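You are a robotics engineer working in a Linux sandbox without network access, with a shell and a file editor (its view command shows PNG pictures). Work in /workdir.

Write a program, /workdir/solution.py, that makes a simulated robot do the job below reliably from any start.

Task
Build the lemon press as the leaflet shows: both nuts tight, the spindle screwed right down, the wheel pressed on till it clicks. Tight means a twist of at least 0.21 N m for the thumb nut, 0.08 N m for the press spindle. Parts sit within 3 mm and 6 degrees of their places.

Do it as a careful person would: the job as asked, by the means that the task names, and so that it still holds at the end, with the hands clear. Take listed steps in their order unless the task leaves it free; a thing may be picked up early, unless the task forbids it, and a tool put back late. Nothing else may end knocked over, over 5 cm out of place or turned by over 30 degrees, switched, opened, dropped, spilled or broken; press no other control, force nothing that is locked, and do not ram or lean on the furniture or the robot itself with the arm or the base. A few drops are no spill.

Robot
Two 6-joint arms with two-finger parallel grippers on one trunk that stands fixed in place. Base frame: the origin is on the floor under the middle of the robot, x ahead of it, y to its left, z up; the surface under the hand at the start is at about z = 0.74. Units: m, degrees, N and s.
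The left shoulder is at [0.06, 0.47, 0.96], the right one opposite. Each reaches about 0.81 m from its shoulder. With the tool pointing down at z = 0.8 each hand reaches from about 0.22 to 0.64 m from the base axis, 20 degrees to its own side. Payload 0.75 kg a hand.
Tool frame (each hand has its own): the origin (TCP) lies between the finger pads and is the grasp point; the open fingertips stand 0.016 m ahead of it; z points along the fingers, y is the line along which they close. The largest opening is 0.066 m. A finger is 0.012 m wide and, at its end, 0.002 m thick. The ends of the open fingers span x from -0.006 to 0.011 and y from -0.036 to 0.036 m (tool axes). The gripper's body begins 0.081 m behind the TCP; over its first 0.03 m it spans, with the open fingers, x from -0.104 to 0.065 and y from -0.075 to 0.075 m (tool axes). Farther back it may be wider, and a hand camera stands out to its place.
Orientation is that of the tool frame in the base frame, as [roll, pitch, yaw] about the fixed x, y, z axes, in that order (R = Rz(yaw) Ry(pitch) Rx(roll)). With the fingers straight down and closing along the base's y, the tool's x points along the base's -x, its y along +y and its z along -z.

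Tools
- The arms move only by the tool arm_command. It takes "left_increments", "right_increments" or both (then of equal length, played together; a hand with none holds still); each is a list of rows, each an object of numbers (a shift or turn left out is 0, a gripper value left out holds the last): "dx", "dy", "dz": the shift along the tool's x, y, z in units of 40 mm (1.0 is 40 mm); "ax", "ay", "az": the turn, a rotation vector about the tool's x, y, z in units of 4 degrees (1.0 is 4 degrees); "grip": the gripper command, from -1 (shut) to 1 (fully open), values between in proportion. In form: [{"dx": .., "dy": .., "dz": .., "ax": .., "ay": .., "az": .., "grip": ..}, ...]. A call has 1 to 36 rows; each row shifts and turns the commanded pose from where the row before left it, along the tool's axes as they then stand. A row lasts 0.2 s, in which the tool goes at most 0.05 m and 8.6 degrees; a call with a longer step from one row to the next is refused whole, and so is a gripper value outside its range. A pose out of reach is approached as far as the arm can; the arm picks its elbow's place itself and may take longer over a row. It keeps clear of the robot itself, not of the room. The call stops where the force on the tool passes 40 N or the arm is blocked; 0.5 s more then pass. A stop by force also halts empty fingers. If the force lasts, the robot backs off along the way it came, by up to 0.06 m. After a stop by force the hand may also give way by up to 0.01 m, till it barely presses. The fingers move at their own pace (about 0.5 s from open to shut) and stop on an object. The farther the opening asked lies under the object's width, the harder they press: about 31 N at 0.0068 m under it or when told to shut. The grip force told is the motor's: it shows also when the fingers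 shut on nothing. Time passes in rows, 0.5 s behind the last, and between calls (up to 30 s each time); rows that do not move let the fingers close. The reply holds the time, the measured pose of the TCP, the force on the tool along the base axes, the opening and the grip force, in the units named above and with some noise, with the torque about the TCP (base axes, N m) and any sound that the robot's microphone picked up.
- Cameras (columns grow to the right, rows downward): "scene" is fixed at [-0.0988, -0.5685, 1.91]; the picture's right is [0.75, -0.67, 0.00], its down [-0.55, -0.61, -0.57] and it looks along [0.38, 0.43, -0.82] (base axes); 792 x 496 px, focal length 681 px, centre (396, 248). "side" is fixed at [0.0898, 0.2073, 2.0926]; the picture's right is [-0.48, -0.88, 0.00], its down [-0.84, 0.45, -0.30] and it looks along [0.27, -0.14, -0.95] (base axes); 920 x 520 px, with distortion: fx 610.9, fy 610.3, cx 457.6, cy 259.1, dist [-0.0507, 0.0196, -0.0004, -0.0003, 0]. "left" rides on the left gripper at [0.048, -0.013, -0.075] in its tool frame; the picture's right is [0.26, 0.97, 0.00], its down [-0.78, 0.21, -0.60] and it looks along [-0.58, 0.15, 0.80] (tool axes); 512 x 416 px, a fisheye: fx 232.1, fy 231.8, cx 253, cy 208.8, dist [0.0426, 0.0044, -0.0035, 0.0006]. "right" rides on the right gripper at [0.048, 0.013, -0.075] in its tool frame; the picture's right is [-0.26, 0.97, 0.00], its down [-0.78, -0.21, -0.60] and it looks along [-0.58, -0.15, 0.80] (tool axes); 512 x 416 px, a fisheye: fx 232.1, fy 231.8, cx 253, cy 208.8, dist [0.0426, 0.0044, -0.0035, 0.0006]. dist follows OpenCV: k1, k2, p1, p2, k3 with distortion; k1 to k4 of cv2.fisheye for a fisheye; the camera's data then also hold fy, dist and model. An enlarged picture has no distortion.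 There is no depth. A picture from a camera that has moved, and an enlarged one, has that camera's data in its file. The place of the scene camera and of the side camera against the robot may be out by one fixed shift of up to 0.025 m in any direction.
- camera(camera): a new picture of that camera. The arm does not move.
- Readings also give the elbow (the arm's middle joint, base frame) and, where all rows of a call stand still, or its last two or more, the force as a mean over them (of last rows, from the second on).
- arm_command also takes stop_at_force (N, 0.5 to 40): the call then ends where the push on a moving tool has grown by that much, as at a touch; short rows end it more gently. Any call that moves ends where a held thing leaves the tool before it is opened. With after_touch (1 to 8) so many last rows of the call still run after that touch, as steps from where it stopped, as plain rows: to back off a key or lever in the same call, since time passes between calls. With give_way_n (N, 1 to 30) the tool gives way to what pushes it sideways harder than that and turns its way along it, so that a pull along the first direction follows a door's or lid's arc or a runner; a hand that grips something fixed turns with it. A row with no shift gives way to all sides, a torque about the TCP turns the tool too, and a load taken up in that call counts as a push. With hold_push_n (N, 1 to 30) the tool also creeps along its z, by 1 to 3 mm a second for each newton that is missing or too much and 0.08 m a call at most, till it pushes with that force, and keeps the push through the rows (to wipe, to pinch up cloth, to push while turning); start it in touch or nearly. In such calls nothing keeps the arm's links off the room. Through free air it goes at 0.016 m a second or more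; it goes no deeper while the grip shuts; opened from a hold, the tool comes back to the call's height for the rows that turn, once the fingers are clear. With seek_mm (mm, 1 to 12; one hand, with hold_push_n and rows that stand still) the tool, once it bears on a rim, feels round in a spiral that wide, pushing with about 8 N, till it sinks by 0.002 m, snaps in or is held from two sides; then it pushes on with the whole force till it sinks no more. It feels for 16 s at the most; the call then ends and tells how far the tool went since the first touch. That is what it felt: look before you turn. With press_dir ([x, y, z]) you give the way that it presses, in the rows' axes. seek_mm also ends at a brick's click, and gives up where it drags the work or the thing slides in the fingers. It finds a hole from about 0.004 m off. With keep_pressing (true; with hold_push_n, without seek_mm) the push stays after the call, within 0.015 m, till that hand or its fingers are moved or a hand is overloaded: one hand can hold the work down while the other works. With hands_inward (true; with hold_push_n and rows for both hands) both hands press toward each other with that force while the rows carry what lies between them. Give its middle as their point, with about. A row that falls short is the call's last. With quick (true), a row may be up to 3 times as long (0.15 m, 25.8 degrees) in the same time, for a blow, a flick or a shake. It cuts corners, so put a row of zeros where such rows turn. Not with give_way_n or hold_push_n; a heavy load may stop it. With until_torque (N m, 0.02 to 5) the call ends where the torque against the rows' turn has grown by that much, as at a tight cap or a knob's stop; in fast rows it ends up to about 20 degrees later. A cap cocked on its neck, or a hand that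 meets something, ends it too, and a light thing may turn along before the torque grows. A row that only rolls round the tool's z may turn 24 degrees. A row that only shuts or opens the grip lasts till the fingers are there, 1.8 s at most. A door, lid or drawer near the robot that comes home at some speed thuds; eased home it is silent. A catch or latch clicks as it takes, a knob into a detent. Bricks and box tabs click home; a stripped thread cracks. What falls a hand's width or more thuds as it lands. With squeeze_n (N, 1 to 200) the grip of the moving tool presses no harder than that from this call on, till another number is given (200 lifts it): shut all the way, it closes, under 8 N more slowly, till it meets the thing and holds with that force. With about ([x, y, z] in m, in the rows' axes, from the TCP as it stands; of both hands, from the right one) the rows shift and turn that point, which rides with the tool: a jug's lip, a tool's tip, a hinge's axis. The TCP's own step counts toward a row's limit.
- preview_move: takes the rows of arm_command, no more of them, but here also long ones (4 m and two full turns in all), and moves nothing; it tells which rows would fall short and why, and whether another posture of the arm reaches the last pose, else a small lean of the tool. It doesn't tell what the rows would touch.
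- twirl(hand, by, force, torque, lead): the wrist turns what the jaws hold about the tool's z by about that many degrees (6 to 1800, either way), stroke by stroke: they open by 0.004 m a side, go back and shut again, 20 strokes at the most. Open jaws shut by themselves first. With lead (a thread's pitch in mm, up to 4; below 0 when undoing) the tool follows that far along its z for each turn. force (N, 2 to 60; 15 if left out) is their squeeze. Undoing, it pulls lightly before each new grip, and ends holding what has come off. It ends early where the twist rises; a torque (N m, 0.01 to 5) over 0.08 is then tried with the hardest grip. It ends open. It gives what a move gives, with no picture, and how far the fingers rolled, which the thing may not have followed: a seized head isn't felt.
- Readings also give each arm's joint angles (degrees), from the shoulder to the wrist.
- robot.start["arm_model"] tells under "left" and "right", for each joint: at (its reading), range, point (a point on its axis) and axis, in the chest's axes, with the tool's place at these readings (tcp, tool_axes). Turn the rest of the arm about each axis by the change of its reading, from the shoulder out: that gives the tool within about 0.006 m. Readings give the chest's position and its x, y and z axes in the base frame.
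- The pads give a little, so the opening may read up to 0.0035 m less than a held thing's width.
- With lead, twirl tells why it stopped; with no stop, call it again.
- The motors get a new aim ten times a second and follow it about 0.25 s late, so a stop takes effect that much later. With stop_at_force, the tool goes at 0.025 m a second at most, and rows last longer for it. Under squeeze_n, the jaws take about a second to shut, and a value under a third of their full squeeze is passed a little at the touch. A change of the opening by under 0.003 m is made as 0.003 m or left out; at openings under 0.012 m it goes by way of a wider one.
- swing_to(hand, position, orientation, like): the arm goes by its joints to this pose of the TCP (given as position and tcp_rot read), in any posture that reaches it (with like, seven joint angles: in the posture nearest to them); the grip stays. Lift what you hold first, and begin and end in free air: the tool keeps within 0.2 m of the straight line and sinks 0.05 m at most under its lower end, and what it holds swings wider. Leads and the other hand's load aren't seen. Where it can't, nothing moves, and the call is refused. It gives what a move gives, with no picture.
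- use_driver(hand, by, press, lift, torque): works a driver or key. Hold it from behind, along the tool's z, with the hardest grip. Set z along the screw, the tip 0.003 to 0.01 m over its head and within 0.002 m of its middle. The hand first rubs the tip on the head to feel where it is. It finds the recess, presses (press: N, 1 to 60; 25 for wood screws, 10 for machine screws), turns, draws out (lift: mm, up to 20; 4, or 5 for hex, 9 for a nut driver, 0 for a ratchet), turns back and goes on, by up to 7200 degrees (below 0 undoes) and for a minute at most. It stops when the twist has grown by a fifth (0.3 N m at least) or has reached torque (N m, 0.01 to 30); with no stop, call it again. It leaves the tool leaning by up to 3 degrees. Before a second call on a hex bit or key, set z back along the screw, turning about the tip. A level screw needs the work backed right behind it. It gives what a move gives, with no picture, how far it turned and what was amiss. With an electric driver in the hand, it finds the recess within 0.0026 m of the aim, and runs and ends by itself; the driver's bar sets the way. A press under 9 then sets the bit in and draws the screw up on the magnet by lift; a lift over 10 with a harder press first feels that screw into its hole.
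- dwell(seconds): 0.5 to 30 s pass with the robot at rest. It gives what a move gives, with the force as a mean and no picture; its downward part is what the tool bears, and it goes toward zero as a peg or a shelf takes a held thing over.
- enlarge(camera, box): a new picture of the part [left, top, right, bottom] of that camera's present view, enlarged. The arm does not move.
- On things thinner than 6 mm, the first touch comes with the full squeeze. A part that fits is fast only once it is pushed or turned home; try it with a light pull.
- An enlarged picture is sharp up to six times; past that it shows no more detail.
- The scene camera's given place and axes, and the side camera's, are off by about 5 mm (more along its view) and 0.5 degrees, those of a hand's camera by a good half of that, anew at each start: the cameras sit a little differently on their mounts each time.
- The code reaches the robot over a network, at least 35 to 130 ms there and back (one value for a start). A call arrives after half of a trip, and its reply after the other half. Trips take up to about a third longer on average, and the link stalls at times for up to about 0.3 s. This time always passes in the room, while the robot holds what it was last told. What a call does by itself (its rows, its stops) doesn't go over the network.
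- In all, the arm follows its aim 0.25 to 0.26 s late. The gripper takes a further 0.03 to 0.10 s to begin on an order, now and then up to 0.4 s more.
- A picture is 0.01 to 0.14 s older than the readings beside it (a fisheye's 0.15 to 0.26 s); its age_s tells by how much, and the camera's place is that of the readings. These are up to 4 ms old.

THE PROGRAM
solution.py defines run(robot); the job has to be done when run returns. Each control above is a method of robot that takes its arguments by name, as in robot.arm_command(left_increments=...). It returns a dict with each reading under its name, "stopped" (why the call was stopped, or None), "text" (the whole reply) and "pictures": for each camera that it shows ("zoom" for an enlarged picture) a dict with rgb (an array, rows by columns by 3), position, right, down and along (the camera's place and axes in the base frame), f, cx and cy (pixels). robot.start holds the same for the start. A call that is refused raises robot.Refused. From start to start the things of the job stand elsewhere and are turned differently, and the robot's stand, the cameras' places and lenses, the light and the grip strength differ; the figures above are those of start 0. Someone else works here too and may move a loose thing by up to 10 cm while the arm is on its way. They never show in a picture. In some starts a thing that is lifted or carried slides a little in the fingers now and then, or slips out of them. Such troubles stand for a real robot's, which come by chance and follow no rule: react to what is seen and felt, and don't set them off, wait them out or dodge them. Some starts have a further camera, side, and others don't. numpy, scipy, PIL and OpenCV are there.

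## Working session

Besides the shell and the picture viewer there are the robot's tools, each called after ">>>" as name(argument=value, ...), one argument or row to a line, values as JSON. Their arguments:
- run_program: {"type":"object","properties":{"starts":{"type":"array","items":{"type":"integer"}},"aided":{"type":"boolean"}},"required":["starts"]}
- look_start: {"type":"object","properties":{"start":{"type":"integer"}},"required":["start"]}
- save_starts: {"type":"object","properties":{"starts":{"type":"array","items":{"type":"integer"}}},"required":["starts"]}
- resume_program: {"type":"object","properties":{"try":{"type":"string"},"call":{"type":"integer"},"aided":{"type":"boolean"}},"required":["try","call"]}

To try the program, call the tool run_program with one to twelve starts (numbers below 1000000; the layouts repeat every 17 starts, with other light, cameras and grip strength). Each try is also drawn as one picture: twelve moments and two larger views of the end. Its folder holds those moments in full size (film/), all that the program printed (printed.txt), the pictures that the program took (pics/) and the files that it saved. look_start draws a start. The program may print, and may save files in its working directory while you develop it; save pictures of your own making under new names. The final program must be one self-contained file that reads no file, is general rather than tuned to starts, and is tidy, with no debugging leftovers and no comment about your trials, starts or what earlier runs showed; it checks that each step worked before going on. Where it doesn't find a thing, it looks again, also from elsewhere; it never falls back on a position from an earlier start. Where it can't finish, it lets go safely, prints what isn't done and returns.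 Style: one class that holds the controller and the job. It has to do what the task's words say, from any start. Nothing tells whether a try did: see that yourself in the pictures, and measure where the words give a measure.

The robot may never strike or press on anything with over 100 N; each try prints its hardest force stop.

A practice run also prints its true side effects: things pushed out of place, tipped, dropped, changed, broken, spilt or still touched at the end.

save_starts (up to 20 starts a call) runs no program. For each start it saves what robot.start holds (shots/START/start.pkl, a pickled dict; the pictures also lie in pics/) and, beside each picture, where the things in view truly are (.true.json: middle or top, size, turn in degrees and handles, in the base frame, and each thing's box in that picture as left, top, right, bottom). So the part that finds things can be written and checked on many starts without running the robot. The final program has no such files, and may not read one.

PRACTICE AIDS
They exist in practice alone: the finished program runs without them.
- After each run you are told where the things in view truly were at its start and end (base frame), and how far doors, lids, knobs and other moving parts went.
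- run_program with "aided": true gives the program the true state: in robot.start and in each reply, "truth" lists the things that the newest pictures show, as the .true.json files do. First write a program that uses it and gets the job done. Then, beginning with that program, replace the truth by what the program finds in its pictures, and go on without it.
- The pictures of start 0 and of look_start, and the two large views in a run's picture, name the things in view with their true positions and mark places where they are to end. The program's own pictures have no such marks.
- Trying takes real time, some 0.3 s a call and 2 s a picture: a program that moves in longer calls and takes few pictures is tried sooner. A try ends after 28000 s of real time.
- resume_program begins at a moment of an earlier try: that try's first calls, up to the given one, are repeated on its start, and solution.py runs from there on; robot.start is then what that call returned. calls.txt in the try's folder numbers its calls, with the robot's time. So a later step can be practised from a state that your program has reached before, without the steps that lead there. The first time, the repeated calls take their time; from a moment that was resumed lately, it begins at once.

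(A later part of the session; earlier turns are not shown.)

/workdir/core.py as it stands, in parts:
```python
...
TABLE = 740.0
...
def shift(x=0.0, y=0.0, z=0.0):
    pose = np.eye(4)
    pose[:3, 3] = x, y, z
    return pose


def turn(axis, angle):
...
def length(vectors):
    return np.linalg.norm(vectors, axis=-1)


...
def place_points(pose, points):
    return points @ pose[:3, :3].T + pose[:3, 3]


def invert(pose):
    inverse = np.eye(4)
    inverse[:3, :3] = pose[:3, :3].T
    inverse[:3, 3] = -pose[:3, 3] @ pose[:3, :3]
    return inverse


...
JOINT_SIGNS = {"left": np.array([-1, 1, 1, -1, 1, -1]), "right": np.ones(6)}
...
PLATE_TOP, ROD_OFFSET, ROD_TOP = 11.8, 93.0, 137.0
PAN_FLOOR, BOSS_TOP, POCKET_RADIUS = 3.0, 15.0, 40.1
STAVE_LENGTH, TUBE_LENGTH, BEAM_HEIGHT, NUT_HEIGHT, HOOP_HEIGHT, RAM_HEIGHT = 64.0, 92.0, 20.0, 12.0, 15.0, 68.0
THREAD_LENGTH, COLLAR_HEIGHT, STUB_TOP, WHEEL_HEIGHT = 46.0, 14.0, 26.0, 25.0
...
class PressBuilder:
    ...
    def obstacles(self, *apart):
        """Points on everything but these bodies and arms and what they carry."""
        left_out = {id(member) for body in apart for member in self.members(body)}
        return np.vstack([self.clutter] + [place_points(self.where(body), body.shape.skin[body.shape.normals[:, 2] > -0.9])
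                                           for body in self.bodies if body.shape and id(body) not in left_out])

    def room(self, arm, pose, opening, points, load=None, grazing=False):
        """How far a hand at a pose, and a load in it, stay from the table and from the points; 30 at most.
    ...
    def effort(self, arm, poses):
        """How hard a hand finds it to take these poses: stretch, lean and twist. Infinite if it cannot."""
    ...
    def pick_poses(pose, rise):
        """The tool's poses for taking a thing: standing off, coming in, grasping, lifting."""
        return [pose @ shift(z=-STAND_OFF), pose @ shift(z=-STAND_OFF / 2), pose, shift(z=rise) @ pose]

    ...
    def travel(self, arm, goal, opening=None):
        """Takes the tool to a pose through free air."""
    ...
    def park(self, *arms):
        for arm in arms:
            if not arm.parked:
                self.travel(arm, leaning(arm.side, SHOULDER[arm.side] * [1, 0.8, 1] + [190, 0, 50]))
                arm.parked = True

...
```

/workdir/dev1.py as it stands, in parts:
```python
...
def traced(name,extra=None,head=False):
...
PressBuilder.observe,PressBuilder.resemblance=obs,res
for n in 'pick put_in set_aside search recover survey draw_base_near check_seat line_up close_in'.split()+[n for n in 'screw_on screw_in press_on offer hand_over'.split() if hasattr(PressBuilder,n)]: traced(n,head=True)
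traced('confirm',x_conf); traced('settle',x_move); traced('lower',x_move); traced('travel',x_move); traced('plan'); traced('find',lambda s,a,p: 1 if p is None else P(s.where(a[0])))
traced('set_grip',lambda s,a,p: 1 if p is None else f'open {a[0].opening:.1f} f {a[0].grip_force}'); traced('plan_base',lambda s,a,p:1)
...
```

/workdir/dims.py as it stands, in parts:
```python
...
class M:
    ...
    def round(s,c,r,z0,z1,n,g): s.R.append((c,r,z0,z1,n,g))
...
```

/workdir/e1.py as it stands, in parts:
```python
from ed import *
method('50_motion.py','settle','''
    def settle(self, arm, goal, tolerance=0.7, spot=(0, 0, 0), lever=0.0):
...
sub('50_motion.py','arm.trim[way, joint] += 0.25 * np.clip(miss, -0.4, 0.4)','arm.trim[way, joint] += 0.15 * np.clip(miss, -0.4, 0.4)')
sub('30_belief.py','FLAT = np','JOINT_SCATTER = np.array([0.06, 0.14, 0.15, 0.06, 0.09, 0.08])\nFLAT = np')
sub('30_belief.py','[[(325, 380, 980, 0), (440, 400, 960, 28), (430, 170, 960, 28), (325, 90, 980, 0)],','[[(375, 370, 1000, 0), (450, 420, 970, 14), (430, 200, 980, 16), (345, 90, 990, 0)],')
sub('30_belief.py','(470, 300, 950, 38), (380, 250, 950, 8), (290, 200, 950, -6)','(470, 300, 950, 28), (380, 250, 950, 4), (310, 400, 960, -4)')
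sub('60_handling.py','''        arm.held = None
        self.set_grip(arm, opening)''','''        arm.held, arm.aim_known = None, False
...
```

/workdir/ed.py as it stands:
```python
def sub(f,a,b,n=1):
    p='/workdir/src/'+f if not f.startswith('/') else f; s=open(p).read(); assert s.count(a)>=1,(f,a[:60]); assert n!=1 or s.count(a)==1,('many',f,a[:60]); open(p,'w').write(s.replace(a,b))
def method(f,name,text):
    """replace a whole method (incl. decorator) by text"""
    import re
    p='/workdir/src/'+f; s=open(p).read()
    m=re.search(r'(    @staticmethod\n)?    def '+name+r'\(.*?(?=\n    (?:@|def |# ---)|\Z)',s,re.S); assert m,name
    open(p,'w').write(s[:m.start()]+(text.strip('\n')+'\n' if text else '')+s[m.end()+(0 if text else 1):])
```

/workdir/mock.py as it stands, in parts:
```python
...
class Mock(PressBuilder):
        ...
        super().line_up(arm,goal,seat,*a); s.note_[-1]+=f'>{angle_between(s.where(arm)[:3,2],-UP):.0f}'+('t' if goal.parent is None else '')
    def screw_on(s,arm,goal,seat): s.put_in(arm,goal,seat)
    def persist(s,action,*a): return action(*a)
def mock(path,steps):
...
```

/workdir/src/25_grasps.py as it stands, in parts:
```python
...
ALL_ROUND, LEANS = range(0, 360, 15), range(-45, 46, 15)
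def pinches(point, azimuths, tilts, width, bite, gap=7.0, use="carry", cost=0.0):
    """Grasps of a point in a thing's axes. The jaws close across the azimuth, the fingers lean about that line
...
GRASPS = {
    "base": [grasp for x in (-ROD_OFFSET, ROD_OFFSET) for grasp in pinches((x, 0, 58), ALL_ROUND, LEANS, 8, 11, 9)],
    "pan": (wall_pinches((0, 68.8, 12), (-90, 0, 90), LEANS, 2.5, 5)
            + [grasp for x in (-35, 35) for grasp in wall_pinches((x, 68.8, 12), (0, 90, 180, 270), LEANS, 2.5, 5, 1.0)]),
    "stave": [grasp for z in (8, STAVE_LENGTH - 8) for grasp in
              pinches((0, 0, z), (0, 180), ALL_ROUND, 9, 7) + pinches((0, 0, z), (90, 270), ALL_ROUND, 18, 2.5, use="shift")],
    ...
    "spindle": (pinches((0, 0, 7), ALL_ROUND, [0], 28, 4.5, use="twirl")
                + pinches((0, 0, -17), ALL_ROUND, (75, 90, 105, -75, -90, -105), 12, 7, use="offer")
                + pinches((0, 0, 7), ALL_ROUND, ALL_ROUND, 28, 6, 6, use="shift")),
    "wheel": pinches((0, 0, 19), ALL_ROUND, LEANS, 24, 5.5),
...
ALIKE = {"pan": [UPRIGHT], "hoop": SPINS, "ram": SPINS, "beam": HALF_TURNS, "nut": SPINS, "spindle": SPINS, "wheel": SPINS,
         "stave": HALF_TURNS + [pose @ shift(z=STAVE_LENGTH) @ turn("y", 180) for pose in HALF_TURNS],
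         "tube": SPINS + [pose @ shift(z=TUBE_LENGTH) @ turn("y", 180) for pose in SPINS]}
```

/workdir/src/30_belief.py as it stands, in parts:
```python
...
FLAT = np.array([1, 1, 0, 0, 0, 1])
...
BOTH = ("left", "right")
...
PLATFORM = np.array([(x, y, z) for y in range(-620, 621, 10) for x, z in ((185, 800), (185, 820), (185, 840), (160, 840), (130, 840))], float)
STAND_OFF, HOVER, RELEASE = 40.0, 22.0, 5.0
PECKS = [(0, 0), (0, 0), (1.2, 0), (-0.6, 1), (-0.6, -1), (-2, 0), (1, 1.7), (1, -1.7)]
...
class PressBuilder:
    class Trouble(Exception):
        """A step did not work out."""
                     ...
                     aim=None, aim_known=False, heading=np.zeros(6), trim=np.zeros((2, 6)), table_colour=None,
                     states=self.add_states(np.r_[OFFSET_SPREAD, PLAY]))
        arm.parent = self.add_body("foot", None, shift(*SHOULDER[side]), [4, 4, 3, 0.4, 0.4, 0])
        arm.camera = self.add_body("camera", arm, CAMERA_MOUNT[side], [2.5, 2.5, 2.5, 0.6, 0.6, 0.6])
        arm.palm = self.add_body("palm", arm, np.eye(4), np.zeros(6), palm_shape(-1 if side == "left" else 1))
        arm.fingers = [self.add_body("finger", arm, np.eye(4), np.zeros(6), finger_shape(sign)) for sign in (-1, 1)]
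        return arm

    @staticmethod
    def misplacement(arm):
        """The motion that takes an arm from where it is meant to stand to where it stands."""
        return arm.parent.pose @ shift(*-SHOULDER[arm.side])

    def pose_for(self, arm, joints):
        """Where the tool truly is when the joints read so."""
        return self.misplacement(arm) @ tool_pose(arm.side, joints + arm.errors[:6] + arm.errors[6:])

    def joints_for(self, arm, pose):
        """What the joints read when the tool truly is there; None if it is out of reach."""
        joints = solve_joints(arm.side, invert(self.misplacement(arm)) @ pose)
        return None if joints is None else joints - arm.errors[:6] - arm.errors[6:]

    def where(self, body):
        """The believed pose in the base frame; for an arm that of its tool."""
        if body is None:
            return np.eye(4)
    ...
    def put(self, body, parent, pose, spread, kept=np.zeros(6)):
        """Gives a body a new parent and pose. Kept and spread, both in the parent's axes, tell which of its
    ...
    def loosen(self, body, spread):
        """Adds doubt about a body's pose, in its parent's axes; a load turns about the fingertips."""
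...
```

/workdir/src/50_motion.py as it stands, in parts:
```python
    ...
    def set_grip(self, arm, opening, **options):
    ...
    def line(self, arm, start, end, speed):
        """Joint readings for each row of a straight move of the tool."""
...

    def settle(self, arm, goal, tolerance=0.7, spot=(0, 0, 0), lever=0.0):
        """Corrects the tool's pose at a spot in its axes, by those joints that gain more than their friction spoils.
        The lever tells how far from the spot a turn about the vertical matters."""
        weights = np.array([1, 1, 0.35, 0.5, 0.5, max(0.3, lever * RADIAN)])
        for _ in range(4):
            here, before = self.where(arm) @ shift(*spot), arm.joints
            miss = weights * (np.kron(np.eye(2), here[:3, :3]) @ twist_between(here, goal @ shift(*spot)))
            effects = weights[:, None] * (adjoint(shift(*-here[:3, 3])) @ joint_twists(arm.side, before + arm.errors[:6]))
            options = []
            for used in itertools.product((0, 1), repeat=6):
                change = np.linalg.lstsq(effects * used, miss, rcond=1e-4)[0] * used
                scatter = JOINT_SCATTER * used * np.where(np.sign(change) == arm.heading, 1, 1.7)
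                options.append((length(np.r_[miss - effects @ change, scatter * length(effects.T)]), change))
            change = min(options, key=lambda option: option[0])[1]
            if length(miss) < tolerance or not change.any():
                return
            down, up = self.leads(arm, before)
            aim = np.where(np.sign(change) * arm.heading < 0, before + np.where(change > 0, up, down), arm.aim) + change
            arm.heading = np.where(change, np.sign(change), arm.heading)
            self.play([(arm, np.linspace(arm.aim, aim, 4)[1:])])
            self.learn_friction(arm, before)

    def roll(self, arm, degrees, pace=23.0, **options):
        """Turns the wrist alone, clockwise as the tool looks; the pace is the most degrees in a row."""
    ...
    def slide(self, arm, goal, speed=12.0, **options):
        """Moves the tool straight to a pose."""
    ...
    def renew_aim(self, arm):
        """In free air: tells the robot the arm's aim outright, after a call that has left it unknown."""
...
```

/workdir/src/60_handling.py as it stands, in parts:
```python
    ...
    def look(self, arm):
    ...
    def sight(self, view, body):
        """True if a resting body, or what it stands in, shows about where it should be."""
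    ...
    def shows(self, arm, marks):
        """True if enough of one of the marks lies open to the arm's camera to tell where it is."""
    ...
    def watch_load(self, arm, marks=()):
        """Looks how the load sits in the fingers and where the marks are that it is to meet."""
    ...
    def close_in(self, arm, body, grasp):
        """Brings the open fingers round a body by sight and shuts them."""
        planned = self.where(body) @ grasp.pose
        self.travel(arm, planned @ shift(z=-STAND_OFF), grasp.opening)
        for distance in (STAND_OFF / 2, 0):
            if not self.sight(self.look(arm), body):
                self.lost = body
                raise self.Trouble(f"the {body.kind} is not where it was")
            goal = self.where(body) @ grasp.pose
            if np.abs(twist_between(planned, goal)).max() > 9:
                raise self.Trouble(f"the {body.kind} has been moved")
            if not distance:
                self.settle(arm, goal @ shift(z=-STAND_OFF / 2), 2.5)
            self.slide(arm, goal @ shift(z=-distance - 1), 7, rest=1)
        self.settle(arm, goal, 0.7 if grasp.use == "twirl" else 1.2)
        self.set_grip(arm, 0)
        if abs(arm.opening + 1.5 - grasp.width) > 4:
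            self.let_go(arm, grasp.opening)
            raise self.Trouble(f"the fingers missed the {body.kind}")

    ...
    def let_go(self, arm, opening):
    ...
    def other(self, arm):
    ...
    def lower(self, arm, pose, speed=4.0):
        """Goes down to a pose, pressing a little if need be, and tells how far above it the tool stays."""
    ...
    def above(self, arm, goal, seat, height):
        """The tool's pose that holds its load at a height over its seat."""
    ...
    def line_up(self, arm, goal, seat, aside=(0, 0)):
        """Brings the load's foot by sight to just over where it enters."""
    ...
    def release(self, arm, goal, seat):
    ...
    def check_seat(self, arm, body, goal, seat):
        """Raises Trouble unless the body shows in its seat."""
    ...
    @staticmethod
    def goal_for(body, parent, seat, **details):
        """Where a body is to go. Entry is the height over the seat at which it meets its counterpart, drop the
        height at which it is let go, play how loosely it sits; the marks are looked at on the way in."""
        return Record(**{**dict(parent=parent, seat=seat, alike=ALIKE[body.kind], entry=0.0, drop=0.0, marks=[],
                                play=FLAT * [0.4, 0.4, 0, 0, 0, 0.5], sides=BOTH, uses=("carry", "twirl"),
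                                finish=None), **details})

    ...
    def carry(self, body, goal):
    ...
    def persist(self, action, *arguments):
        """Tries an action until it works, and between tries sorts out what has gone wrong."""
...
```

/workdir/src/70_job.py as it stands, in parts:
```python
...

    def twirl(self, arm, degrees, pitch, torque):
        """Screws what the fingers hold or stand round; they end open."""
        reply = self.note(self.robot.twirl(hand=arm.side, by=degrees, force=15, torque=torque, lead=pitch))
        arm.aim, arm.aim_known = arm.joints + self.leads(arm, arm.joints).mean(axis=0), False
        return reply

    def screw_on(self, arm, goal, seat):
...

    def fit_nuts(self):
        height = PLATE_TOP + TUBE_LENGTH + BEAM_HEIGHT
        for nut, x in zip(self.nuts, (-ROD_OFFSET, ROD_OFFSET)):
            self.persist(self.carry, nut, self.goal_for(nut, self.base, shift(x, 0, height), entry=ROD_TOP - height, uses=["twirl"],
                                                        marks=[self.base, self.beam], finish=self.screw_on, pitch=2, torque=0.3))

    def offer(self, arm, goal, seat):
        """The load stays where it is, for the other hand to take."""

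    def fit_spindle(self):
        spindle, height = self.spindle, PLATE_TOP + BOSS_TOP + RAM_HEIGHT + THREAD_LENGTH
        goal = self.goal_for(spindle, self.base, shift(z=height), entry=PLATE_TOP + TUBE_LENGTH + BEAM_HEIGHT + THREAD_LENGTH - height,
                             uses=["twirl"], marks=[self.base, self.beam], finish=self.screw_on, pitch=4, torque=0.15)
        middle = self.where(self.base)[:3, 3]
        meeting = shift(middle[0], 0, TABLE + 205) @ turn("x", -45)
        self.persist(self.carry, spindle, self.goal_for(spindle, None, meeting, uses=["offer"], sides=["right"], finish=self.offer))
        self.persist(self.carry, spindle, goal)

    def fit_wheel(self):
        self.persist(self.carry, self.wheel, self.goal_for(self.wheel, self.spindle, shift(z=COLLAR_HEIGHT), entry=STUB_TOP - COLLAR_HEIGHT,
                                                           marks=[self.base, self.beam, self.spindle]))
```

```bash
cd /workdir; cat > e3.py <<'E'
from ed import *
sub('30_belief.py','STAND_OFF, HOVER, RELEASE = 40.0, 22.0, 5.0','STAND_OFF, HOVER, RELEASE, STROKE = 40.0, 22.0, 5.0, 290.0\nLIGHT_GRIP, HARD_GRIP = 13, 200')
method('60_handling.py','put_in','''
    def enter(self, arm, goal, seat):
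        """Starts the load into its seat, trying a little aside where it bears on a rim."""
        depth = min(goal.lead_in, goal.entry - goal.drop)
        for aside in PECKS:
            self.line_up(arm, goal, seat, aside)
            if self.lower(arm, shift(*aside) @ self.above(arm, goal, seat, goal.entry - depth)) < 0.5 * depth or depth < 4:
                return
        self.slide(arm, self.above(arm, goal, seat, goal.entry + HOVER), 9)
        raise self.Trouble(f"the {arm.held.kind} does not go in")

    def put_in(self, arm, goal, seat):
        """Lowers the load into its seat and lets go."""
        body = arm.held
        self.enter(arm, goal, seat)
        if self.lower(arm, self.above(arm, goal, seat, goal.drop - 1.5), 9) > 4.5:
            self.slide(arm, self.above(arm, goal, seat, goal.entry + HOVER), 9)
            raise self.Trouble(f"the {body.kind} sticks on its way in")
        self.release(arm, goal, seat)
        self.check_seat(arm, body, goal, seat)
''')
method('60_handling.py','goal_for','''
    @staticmethod
    def goal_for(body, parent, seat, **details):
        """Where a body is to go. Entry is the height over the seat at which it meets its counterpart, lead-in how
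        far it then goes freely at least, drop the height at which it is let go, play how loosely it sits. The marks
        are looked at on the way in."""
        return Record(**{**dict(parent=parent, seat=seat, alike=ALIKE[body.kind], entry=0.0, lead_in=7.0, drop=0.0, marks=[],
                                play=FLAT * [0.4, 0.4, 0, 0, 0, 0.5], sides=BOTH, uses=("carry", "twirl"),
                                finish=None), **details})
''')
sub('50_motion.py','spot=(0, 0, 0), lever=0.0):','spot=(0, 0, 0), lever=0.0, height=0.35):')
sub('50_motion.py','''        The lever tells how far from the spot a turn about the vertical matters."""
        weights = np.array([1, 1, 0.35,''','''        The lever tells how far from the spot a turn about the vertical matters, and height how much the height does."""
        weights = np.array([1, 1, height,''')
sub('60_handling.py','0.7 if grasp.use == "twirl" else 1.2)','0.9 if grasp.use == "twirl" else 1.2, height=0.6)')
s=open('src/70_job.py').read()
i=s.index('    def twirl(');s=s[:i]+'''    def fit_nuts(self):
        height = PLATE_TOP + TUBE_LENGTH + BEAM_HEIGHT
        for nut, x in zip(self.nuts, (-ROD_OFFSET, ROD_OFFSET)):
            goal = self.goal_for(nut, self.base, shift(x, 0, height), entry=ROD_TOP - height, lead_in=4.5, uses=["twirl"],
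                                 marks=[self.base, self.beam], finish=self.start_thread, pitch=1.25, torque=0.21, grip=HARD_GRIP)
            self.persist(self.carry, nut, goal)
            self.persist(self.screw_home, nut, goal)

    def offer(self, arm, goal, seat):
        """The load stays where it is, for the other hand to take."""

    def bring_spindle(self, goal):
        """The spindle lies on its side, so the right hand takes it by the thread and offers its collar to the left."""
        if self.arms["left"].held is not self.spindle:
            meeting = shift(self.where(self.base)[0, 3], 0, TABLE + 205) @ turn("x", -45)
            self.carry(self.spindle, self.goal_for(self.spindle, None, meeting, uses=["offer"], sides=["right"], finish=self.offer))
        self.carry(self.spindle, goal)

    def fit_spindle(self):
        height = PLATE_TOP + BOSS_TOP + RAM_HEIGHT + THREAD_LENGTH
        goal = self.goal_for(self.spindle, self.base, shift(z=height), entry=PLATE_TOP + TUBE_LENGTH + BEAM_HEIGHT + THREAD_LENGTH - height,
                             lead_in=4.5, uses=["twirl"], sides=["left"], marks=[self.base, self.beam], finish=self.start_thread,
                             pitch=4, torque=0.08, grip=LIGHT_GRIP)
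        self.persist(self.bring_spindle, goal)
        self.persist(self.screw_home, self.spindle, goal)

    def fit_wheel(self):
        self.persist(self.carry, self.wheel, self.goal_for(self.wheel, self.spindle, shift(z=COLLAR_HEIGHT), entry=STUB_TOP - COLLAR_HEIGHT,
                                                           marks=[self.base, self.beam, self.spindle]))

'''
open('src/70_job.py','w').write(s)
open('src/65_screw.py','w').write('''    # ----------------------------------------------------------------------------------------------- screwing

    @staticmethod
    def wound(arm):
        """How far the wrist has turned from the beginning of a stroke."""
        return arm.joints[5] * JOINT_SIGNS[arm.side][5] + STROKE / 2

    def stroke(self, arm, degrees, pace=23.0, **options):
        """Turns what the fingers hold and gives the twist that it then resists with."""
        reply = self.roll(arm, degrees, pace, **options)
        return max(reply[arm.side + "_ft_torque"][2], options["until_torque"] if reply["stopped"] else 0)

    def start_thread(self, arm, goal, seat):
        """Sets the load on its thread, gives it the first turn under a light push and opens the fingers."""
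        body, seat = arm.held, seat @ turn("z", self.wound(arm))
        self.travel(arm, self.above(arm, goal, seat, goal.entry + HOVER))
        self.watch_load(arm, goal.marks)
        self.enter(arm, goal, seat)
        self.lower(arm, self.above(arm, goal, seat, goal.entry - goal.lead_in - 3))
        self.roll(arm, STROKE, until_torque=0.2)
        self.watch_load(arm)
        height = (invert(self.where(goal.parent)) @ self.where(body))[2, 3]
        self.put(body, goal.parent, shift(*seat[:2, 3], height), [0.2, 0.2, 1, 0.2, 0.2, 0])
        arm.held, goal.arm = None, arm
        self.slide(arm, self.where(arm))
        self.set_grip(arm, arm.grasp.opening)

    def take_thread(self, arm, body, goal, squeeze):
        """Winds the wrist back and shuts the fingers on a part that sits on its thread, wherever the hand is."""
        grasp = next(grasp for grasp in GRASPS[body.kind] if grasp.use == "twirl")

        def wound_back():
            pose = self.where(body) @ grasp.pose
            joints = self.line(arm, pose, pose, 1)[0]
            return pose @ turn("z", -joints[5] * JOINT_SIGNS[arm.side][5] - STROKE / 2)

        if length(self.where(arm)[:3, 3] - wound_back()[:3, 3]) > 12:
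            self.park(self.other(arm))
            self.close_in(arm, body, Record(**dict(vars(grasp), pose=invert(self.where(body)) @ wound_back())))
        if arm.opening < grasp.width + 4:
            self.set_grip(arm, grasp.opening)
        self.renew_aim(arm)
        self.roll(arm, -self.wound(arm))
        self.loosen(body, [0, 0, 1 + goal.pitch / 2, 0, 0, 0])
        if not self.sight(self.look(arm), body):
            self.let_go(arm, grasp.opening)
            self.lost = body
            raise self.Trouble(f"the {body.kind} is not on its thread")
        self.settle(arm, wound_back(), 0.9, height=0.6)
        self.set_grip(arm, 0, squeeze_n=squeeze)
        if abs(arm.opening + 1 - grasp.width) > 3:
            self.let_go(arm, grasp.opening)
            raise self.Trouble(f"the fingers missed the {body.kind}")

    def screw_home(self, body, goal):
        """Runs a part down its thread with a light grip, then tightens it in small steps, well past its torque."""
        arm, turns = goal.arm, (goal.entry - goal.lead_in) / goal.pitch
        try:
            for _ in range(int(1.5 * turns * 360 / STROKE) + 3):
                self.take_thread(arm, body, goal, LIGHT_GRIP)
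                if self.stroke(arm, STROKE, until_torque=0.13) >= 0.13:
                    break
            else:
                raise self.Trouble(f"the {body.kind} does not come to its stop")
            self.take_thread(arm, body, goal, goal.grip)
            twists = []
            while len(twists) < 13 and max(twists, default=0) < goal.torque + 0.13:
                twists.append(self.stroke(arm, 2))
            self.roll(arm, (arm.joints - arm.aim)[5] * JOINT_SIGNS[arm.side][5])
        finally:
            self.set_grip(arm, 2 * body.shape.half[0] + 14, squeeze_n=HARD_GRIP)
        if body.pose[2, 3] > goal.seat[2, 3] + 3 or max(twists) < goal.torque + 0.07:
            raise self.Trouble(f"the {body.kind} is not tight")
        self.let_go(arm, arm.opening)

''')
sub('25_grasps.py','''                + pinches((0, 0, -17), ALL_ROUND, (75, 90, 105, -75, -90, -105), 12, 7, use="offer")
''','''                + pinches((0, 0, -17), ALL_ROUND, (75, 90, 105, -75, -90, -105), 12, 6, 6, use="offer")
''')
sub('/workdir/mock.py',"    def screw_on(s,arm,goal,seat): s.put_in(arm,goal,seat)\n","    def start_thread(s,arm,goal,seat): s.put_in(arm,goal,seat)\n    def screw_home(s,*a): pass\n    def shows(s,*a): return True\n")
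sub('/workdir/dev1.py',"'screw_on screw_in press_on offer hand_over'","'start_thread screw_home press_on offer hand_over'")
sub('/workdir/dev1.py',"traced('plan');","traced('plan'); traced('stroke',lambda s,a,p:1 if p is None else f'wound {s.wound(a[0]):.0f}'); traced('take_thread',lambda s,a,p:1 if p is None else f'z {a[1].pose[2,3]:.1f} tcp {(invert(s.where(a[1]))@s.where(a[0]))[:3,3].round(1)}');")
E
python3 e3.py; cat > t28.py <<'E'
from mock import *
np.set_printoptions(precision=1,suppress=True,linewidth=200)
b,msg=mock('runs/011_start0/after_fit_nuts_566.pkl',[])
L,R=b.arms.values()
meeting=shift(b.where(b.base)[0,3],0,TABLE+205)@turn('x',-45)
b.carry(b.spindle,b.goal_for(b.spindle,None,meeting,uses=['offer'],sides=['right'],finish=b.offer)); print(b.note_,R.joints,b.where(R)[:3],b.where(b.spindle)[:3])
pts=b.obstacles(b.spindle,L); own=place_points(b.where(b.spindle),b.spindle.shape.skin)
for g in GRASPS['spindle'][:24:2]:
    p=b.where(b.spindle)@g.pose; print(p[2,2].round(2),b.joints_for(L,p),round(b.effort(L,b.pick_poses(p,20)),2),[round(b.room(L,q,g.opening,pts,grazing=True),1) for q in b.pick_poses(p,20)],round(b.room(L,p,g.opening,own),1))
E
python3 t28.py
```

```text
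['spindleR6'] [ 49.   24.6  78.4  23.9  54.5 -51.1] [[  0.   -1.    0.  369.6]
 [ -0.9  -0.    0.5 -14.3]
 [ -0.5  -0.   -0.9 965.2]] [[  0.   -1.   -0.  369.6]
 [  0.7  -0.    0.7   0. ]
 [ -0.7  -0.    0.7 967. ]]
-0.71 [ 46.1  19.9  89.8  43.3  42.5 112.4] 1.71 [np.float64(5.1), np.float64(5.1), np.float64(4.8), np.float64(-7.0)] 7.1
-0.71 [ 46.1  19.9  89.8  43.3  42.5 142.4] 2.04 [np.float64(17.6), np.float64(12.0), np.float64(0.1), np.float64(2.8)] 7.1
-0.71 [ 46.1  19.9  89.8  43.3  42.5 172.4] inf [np.float64(3.6), np.float64(-1.0), np.float64(-0.1), np.float64(-8.5)] 7.1
-0.71 [  46.1   19.9   89.8   43.3   42.5 -157.6] 2.24 [np.float64(3.6), np.float64(-3.9), np.float64(-1.8), np.float64(-9.8)] 7.1
-0.71 [  46.1   19.9   89.8   43.3   42.5 -127.6] 1.82 [np.float64(3.6), np.float64(-1.0), np.float64(-0.1), np.float64(-8.5)] 7.1
-0.71 [ 46.1  19.9  89.8  43.3  42.5 -97.6] 1.61 [np.float64(15.7), np.float64(2.8), np.float64(-5.4), np.float64(-3.3)] 7.1
-0.71 [ 46.1  19.9  89.8  43.3  42.5 -67.6] 1.52 [np.float64(13.9), np.float64(-4.9), np.float64(-19.2), np.float64(-11.9)] 7.1
-0.71 [ 46.1  19.9  89.8  43.3  42.5 -37.6] 1.5 [np.float64(15.7), np.float64(2.8), np.float64(-5.4), np.float64(-3.3)] 7.1
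-0.71 [46.1 19.9 89.8 43.3 42.5 -7.6] 1.5 [np.float64(3.6), np.float64(-1.0), np.float64(-0.1), np.float64(-8.5)] 7.1
-0.71 [46.1 19.9 89.8 43.3 42.5 22.4] 1.5 [np.float64(3.6), np.float64(-3.9), np.float64(-1.8), np.float64(-9.8)] 7.1
-0.71 [46.1 19.9 89.8 43.3 42.5 52.4] 1.51 [np.float64(3.6), np.float64(-1.0), np.float64(-0.1), np.float64(-8.5)] 7.1
-0.71 [46.1 19.9 89.8 43.3 42.5 82.4] 1.56 [np.float64(2.3), np.float64(1.3), np.float64(0.1), np.float64(-6.4)] 7.1
```

```bash
cd /workdir && ls && wc -l src/*.py
```

```text
aims.py
an.py
build.py
cfg.py
core.py
dev0.py
dev1.py
dims.py
e1.py
e2.py
e3.py
ed.py
exp1.py
exp2.py
exp3.py
exp4.py
exp5.py
exp6.py
exp7.py
exp8.py
explib.py
kin.py
lay
log.txt
m2.sh
mock.py
mont.py
off.py
pics
plot.py
runs
shots
show.py
solution.py
src
start0
t1.py
t10.py
t11.py
t12.py
t13.py
t14.py
t15.py
t16.py
t17.py
t18.py
t19.py
t2.py
t20.py
t21.py
t22.py
t23.py
t24.py
t25.py
t26.py
t27.py
t28.py
t3.py
t4.py
t5.py
t6.py
t7.py
t8.py
t9.py
top.py
v
   148 src/10_geometry.py
   297 src/20_shapes.py
    44 src/25_grasps.py
   154 src/30_belief.py
   195 src/40_vision.py
   180 src/45_find.py
   129 src/50_motion.py
   181 src/55_plan.py
   236 src/60_handling.py
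    75 src/65_screw.py
   194 src/70_job.py
  1833 total
```

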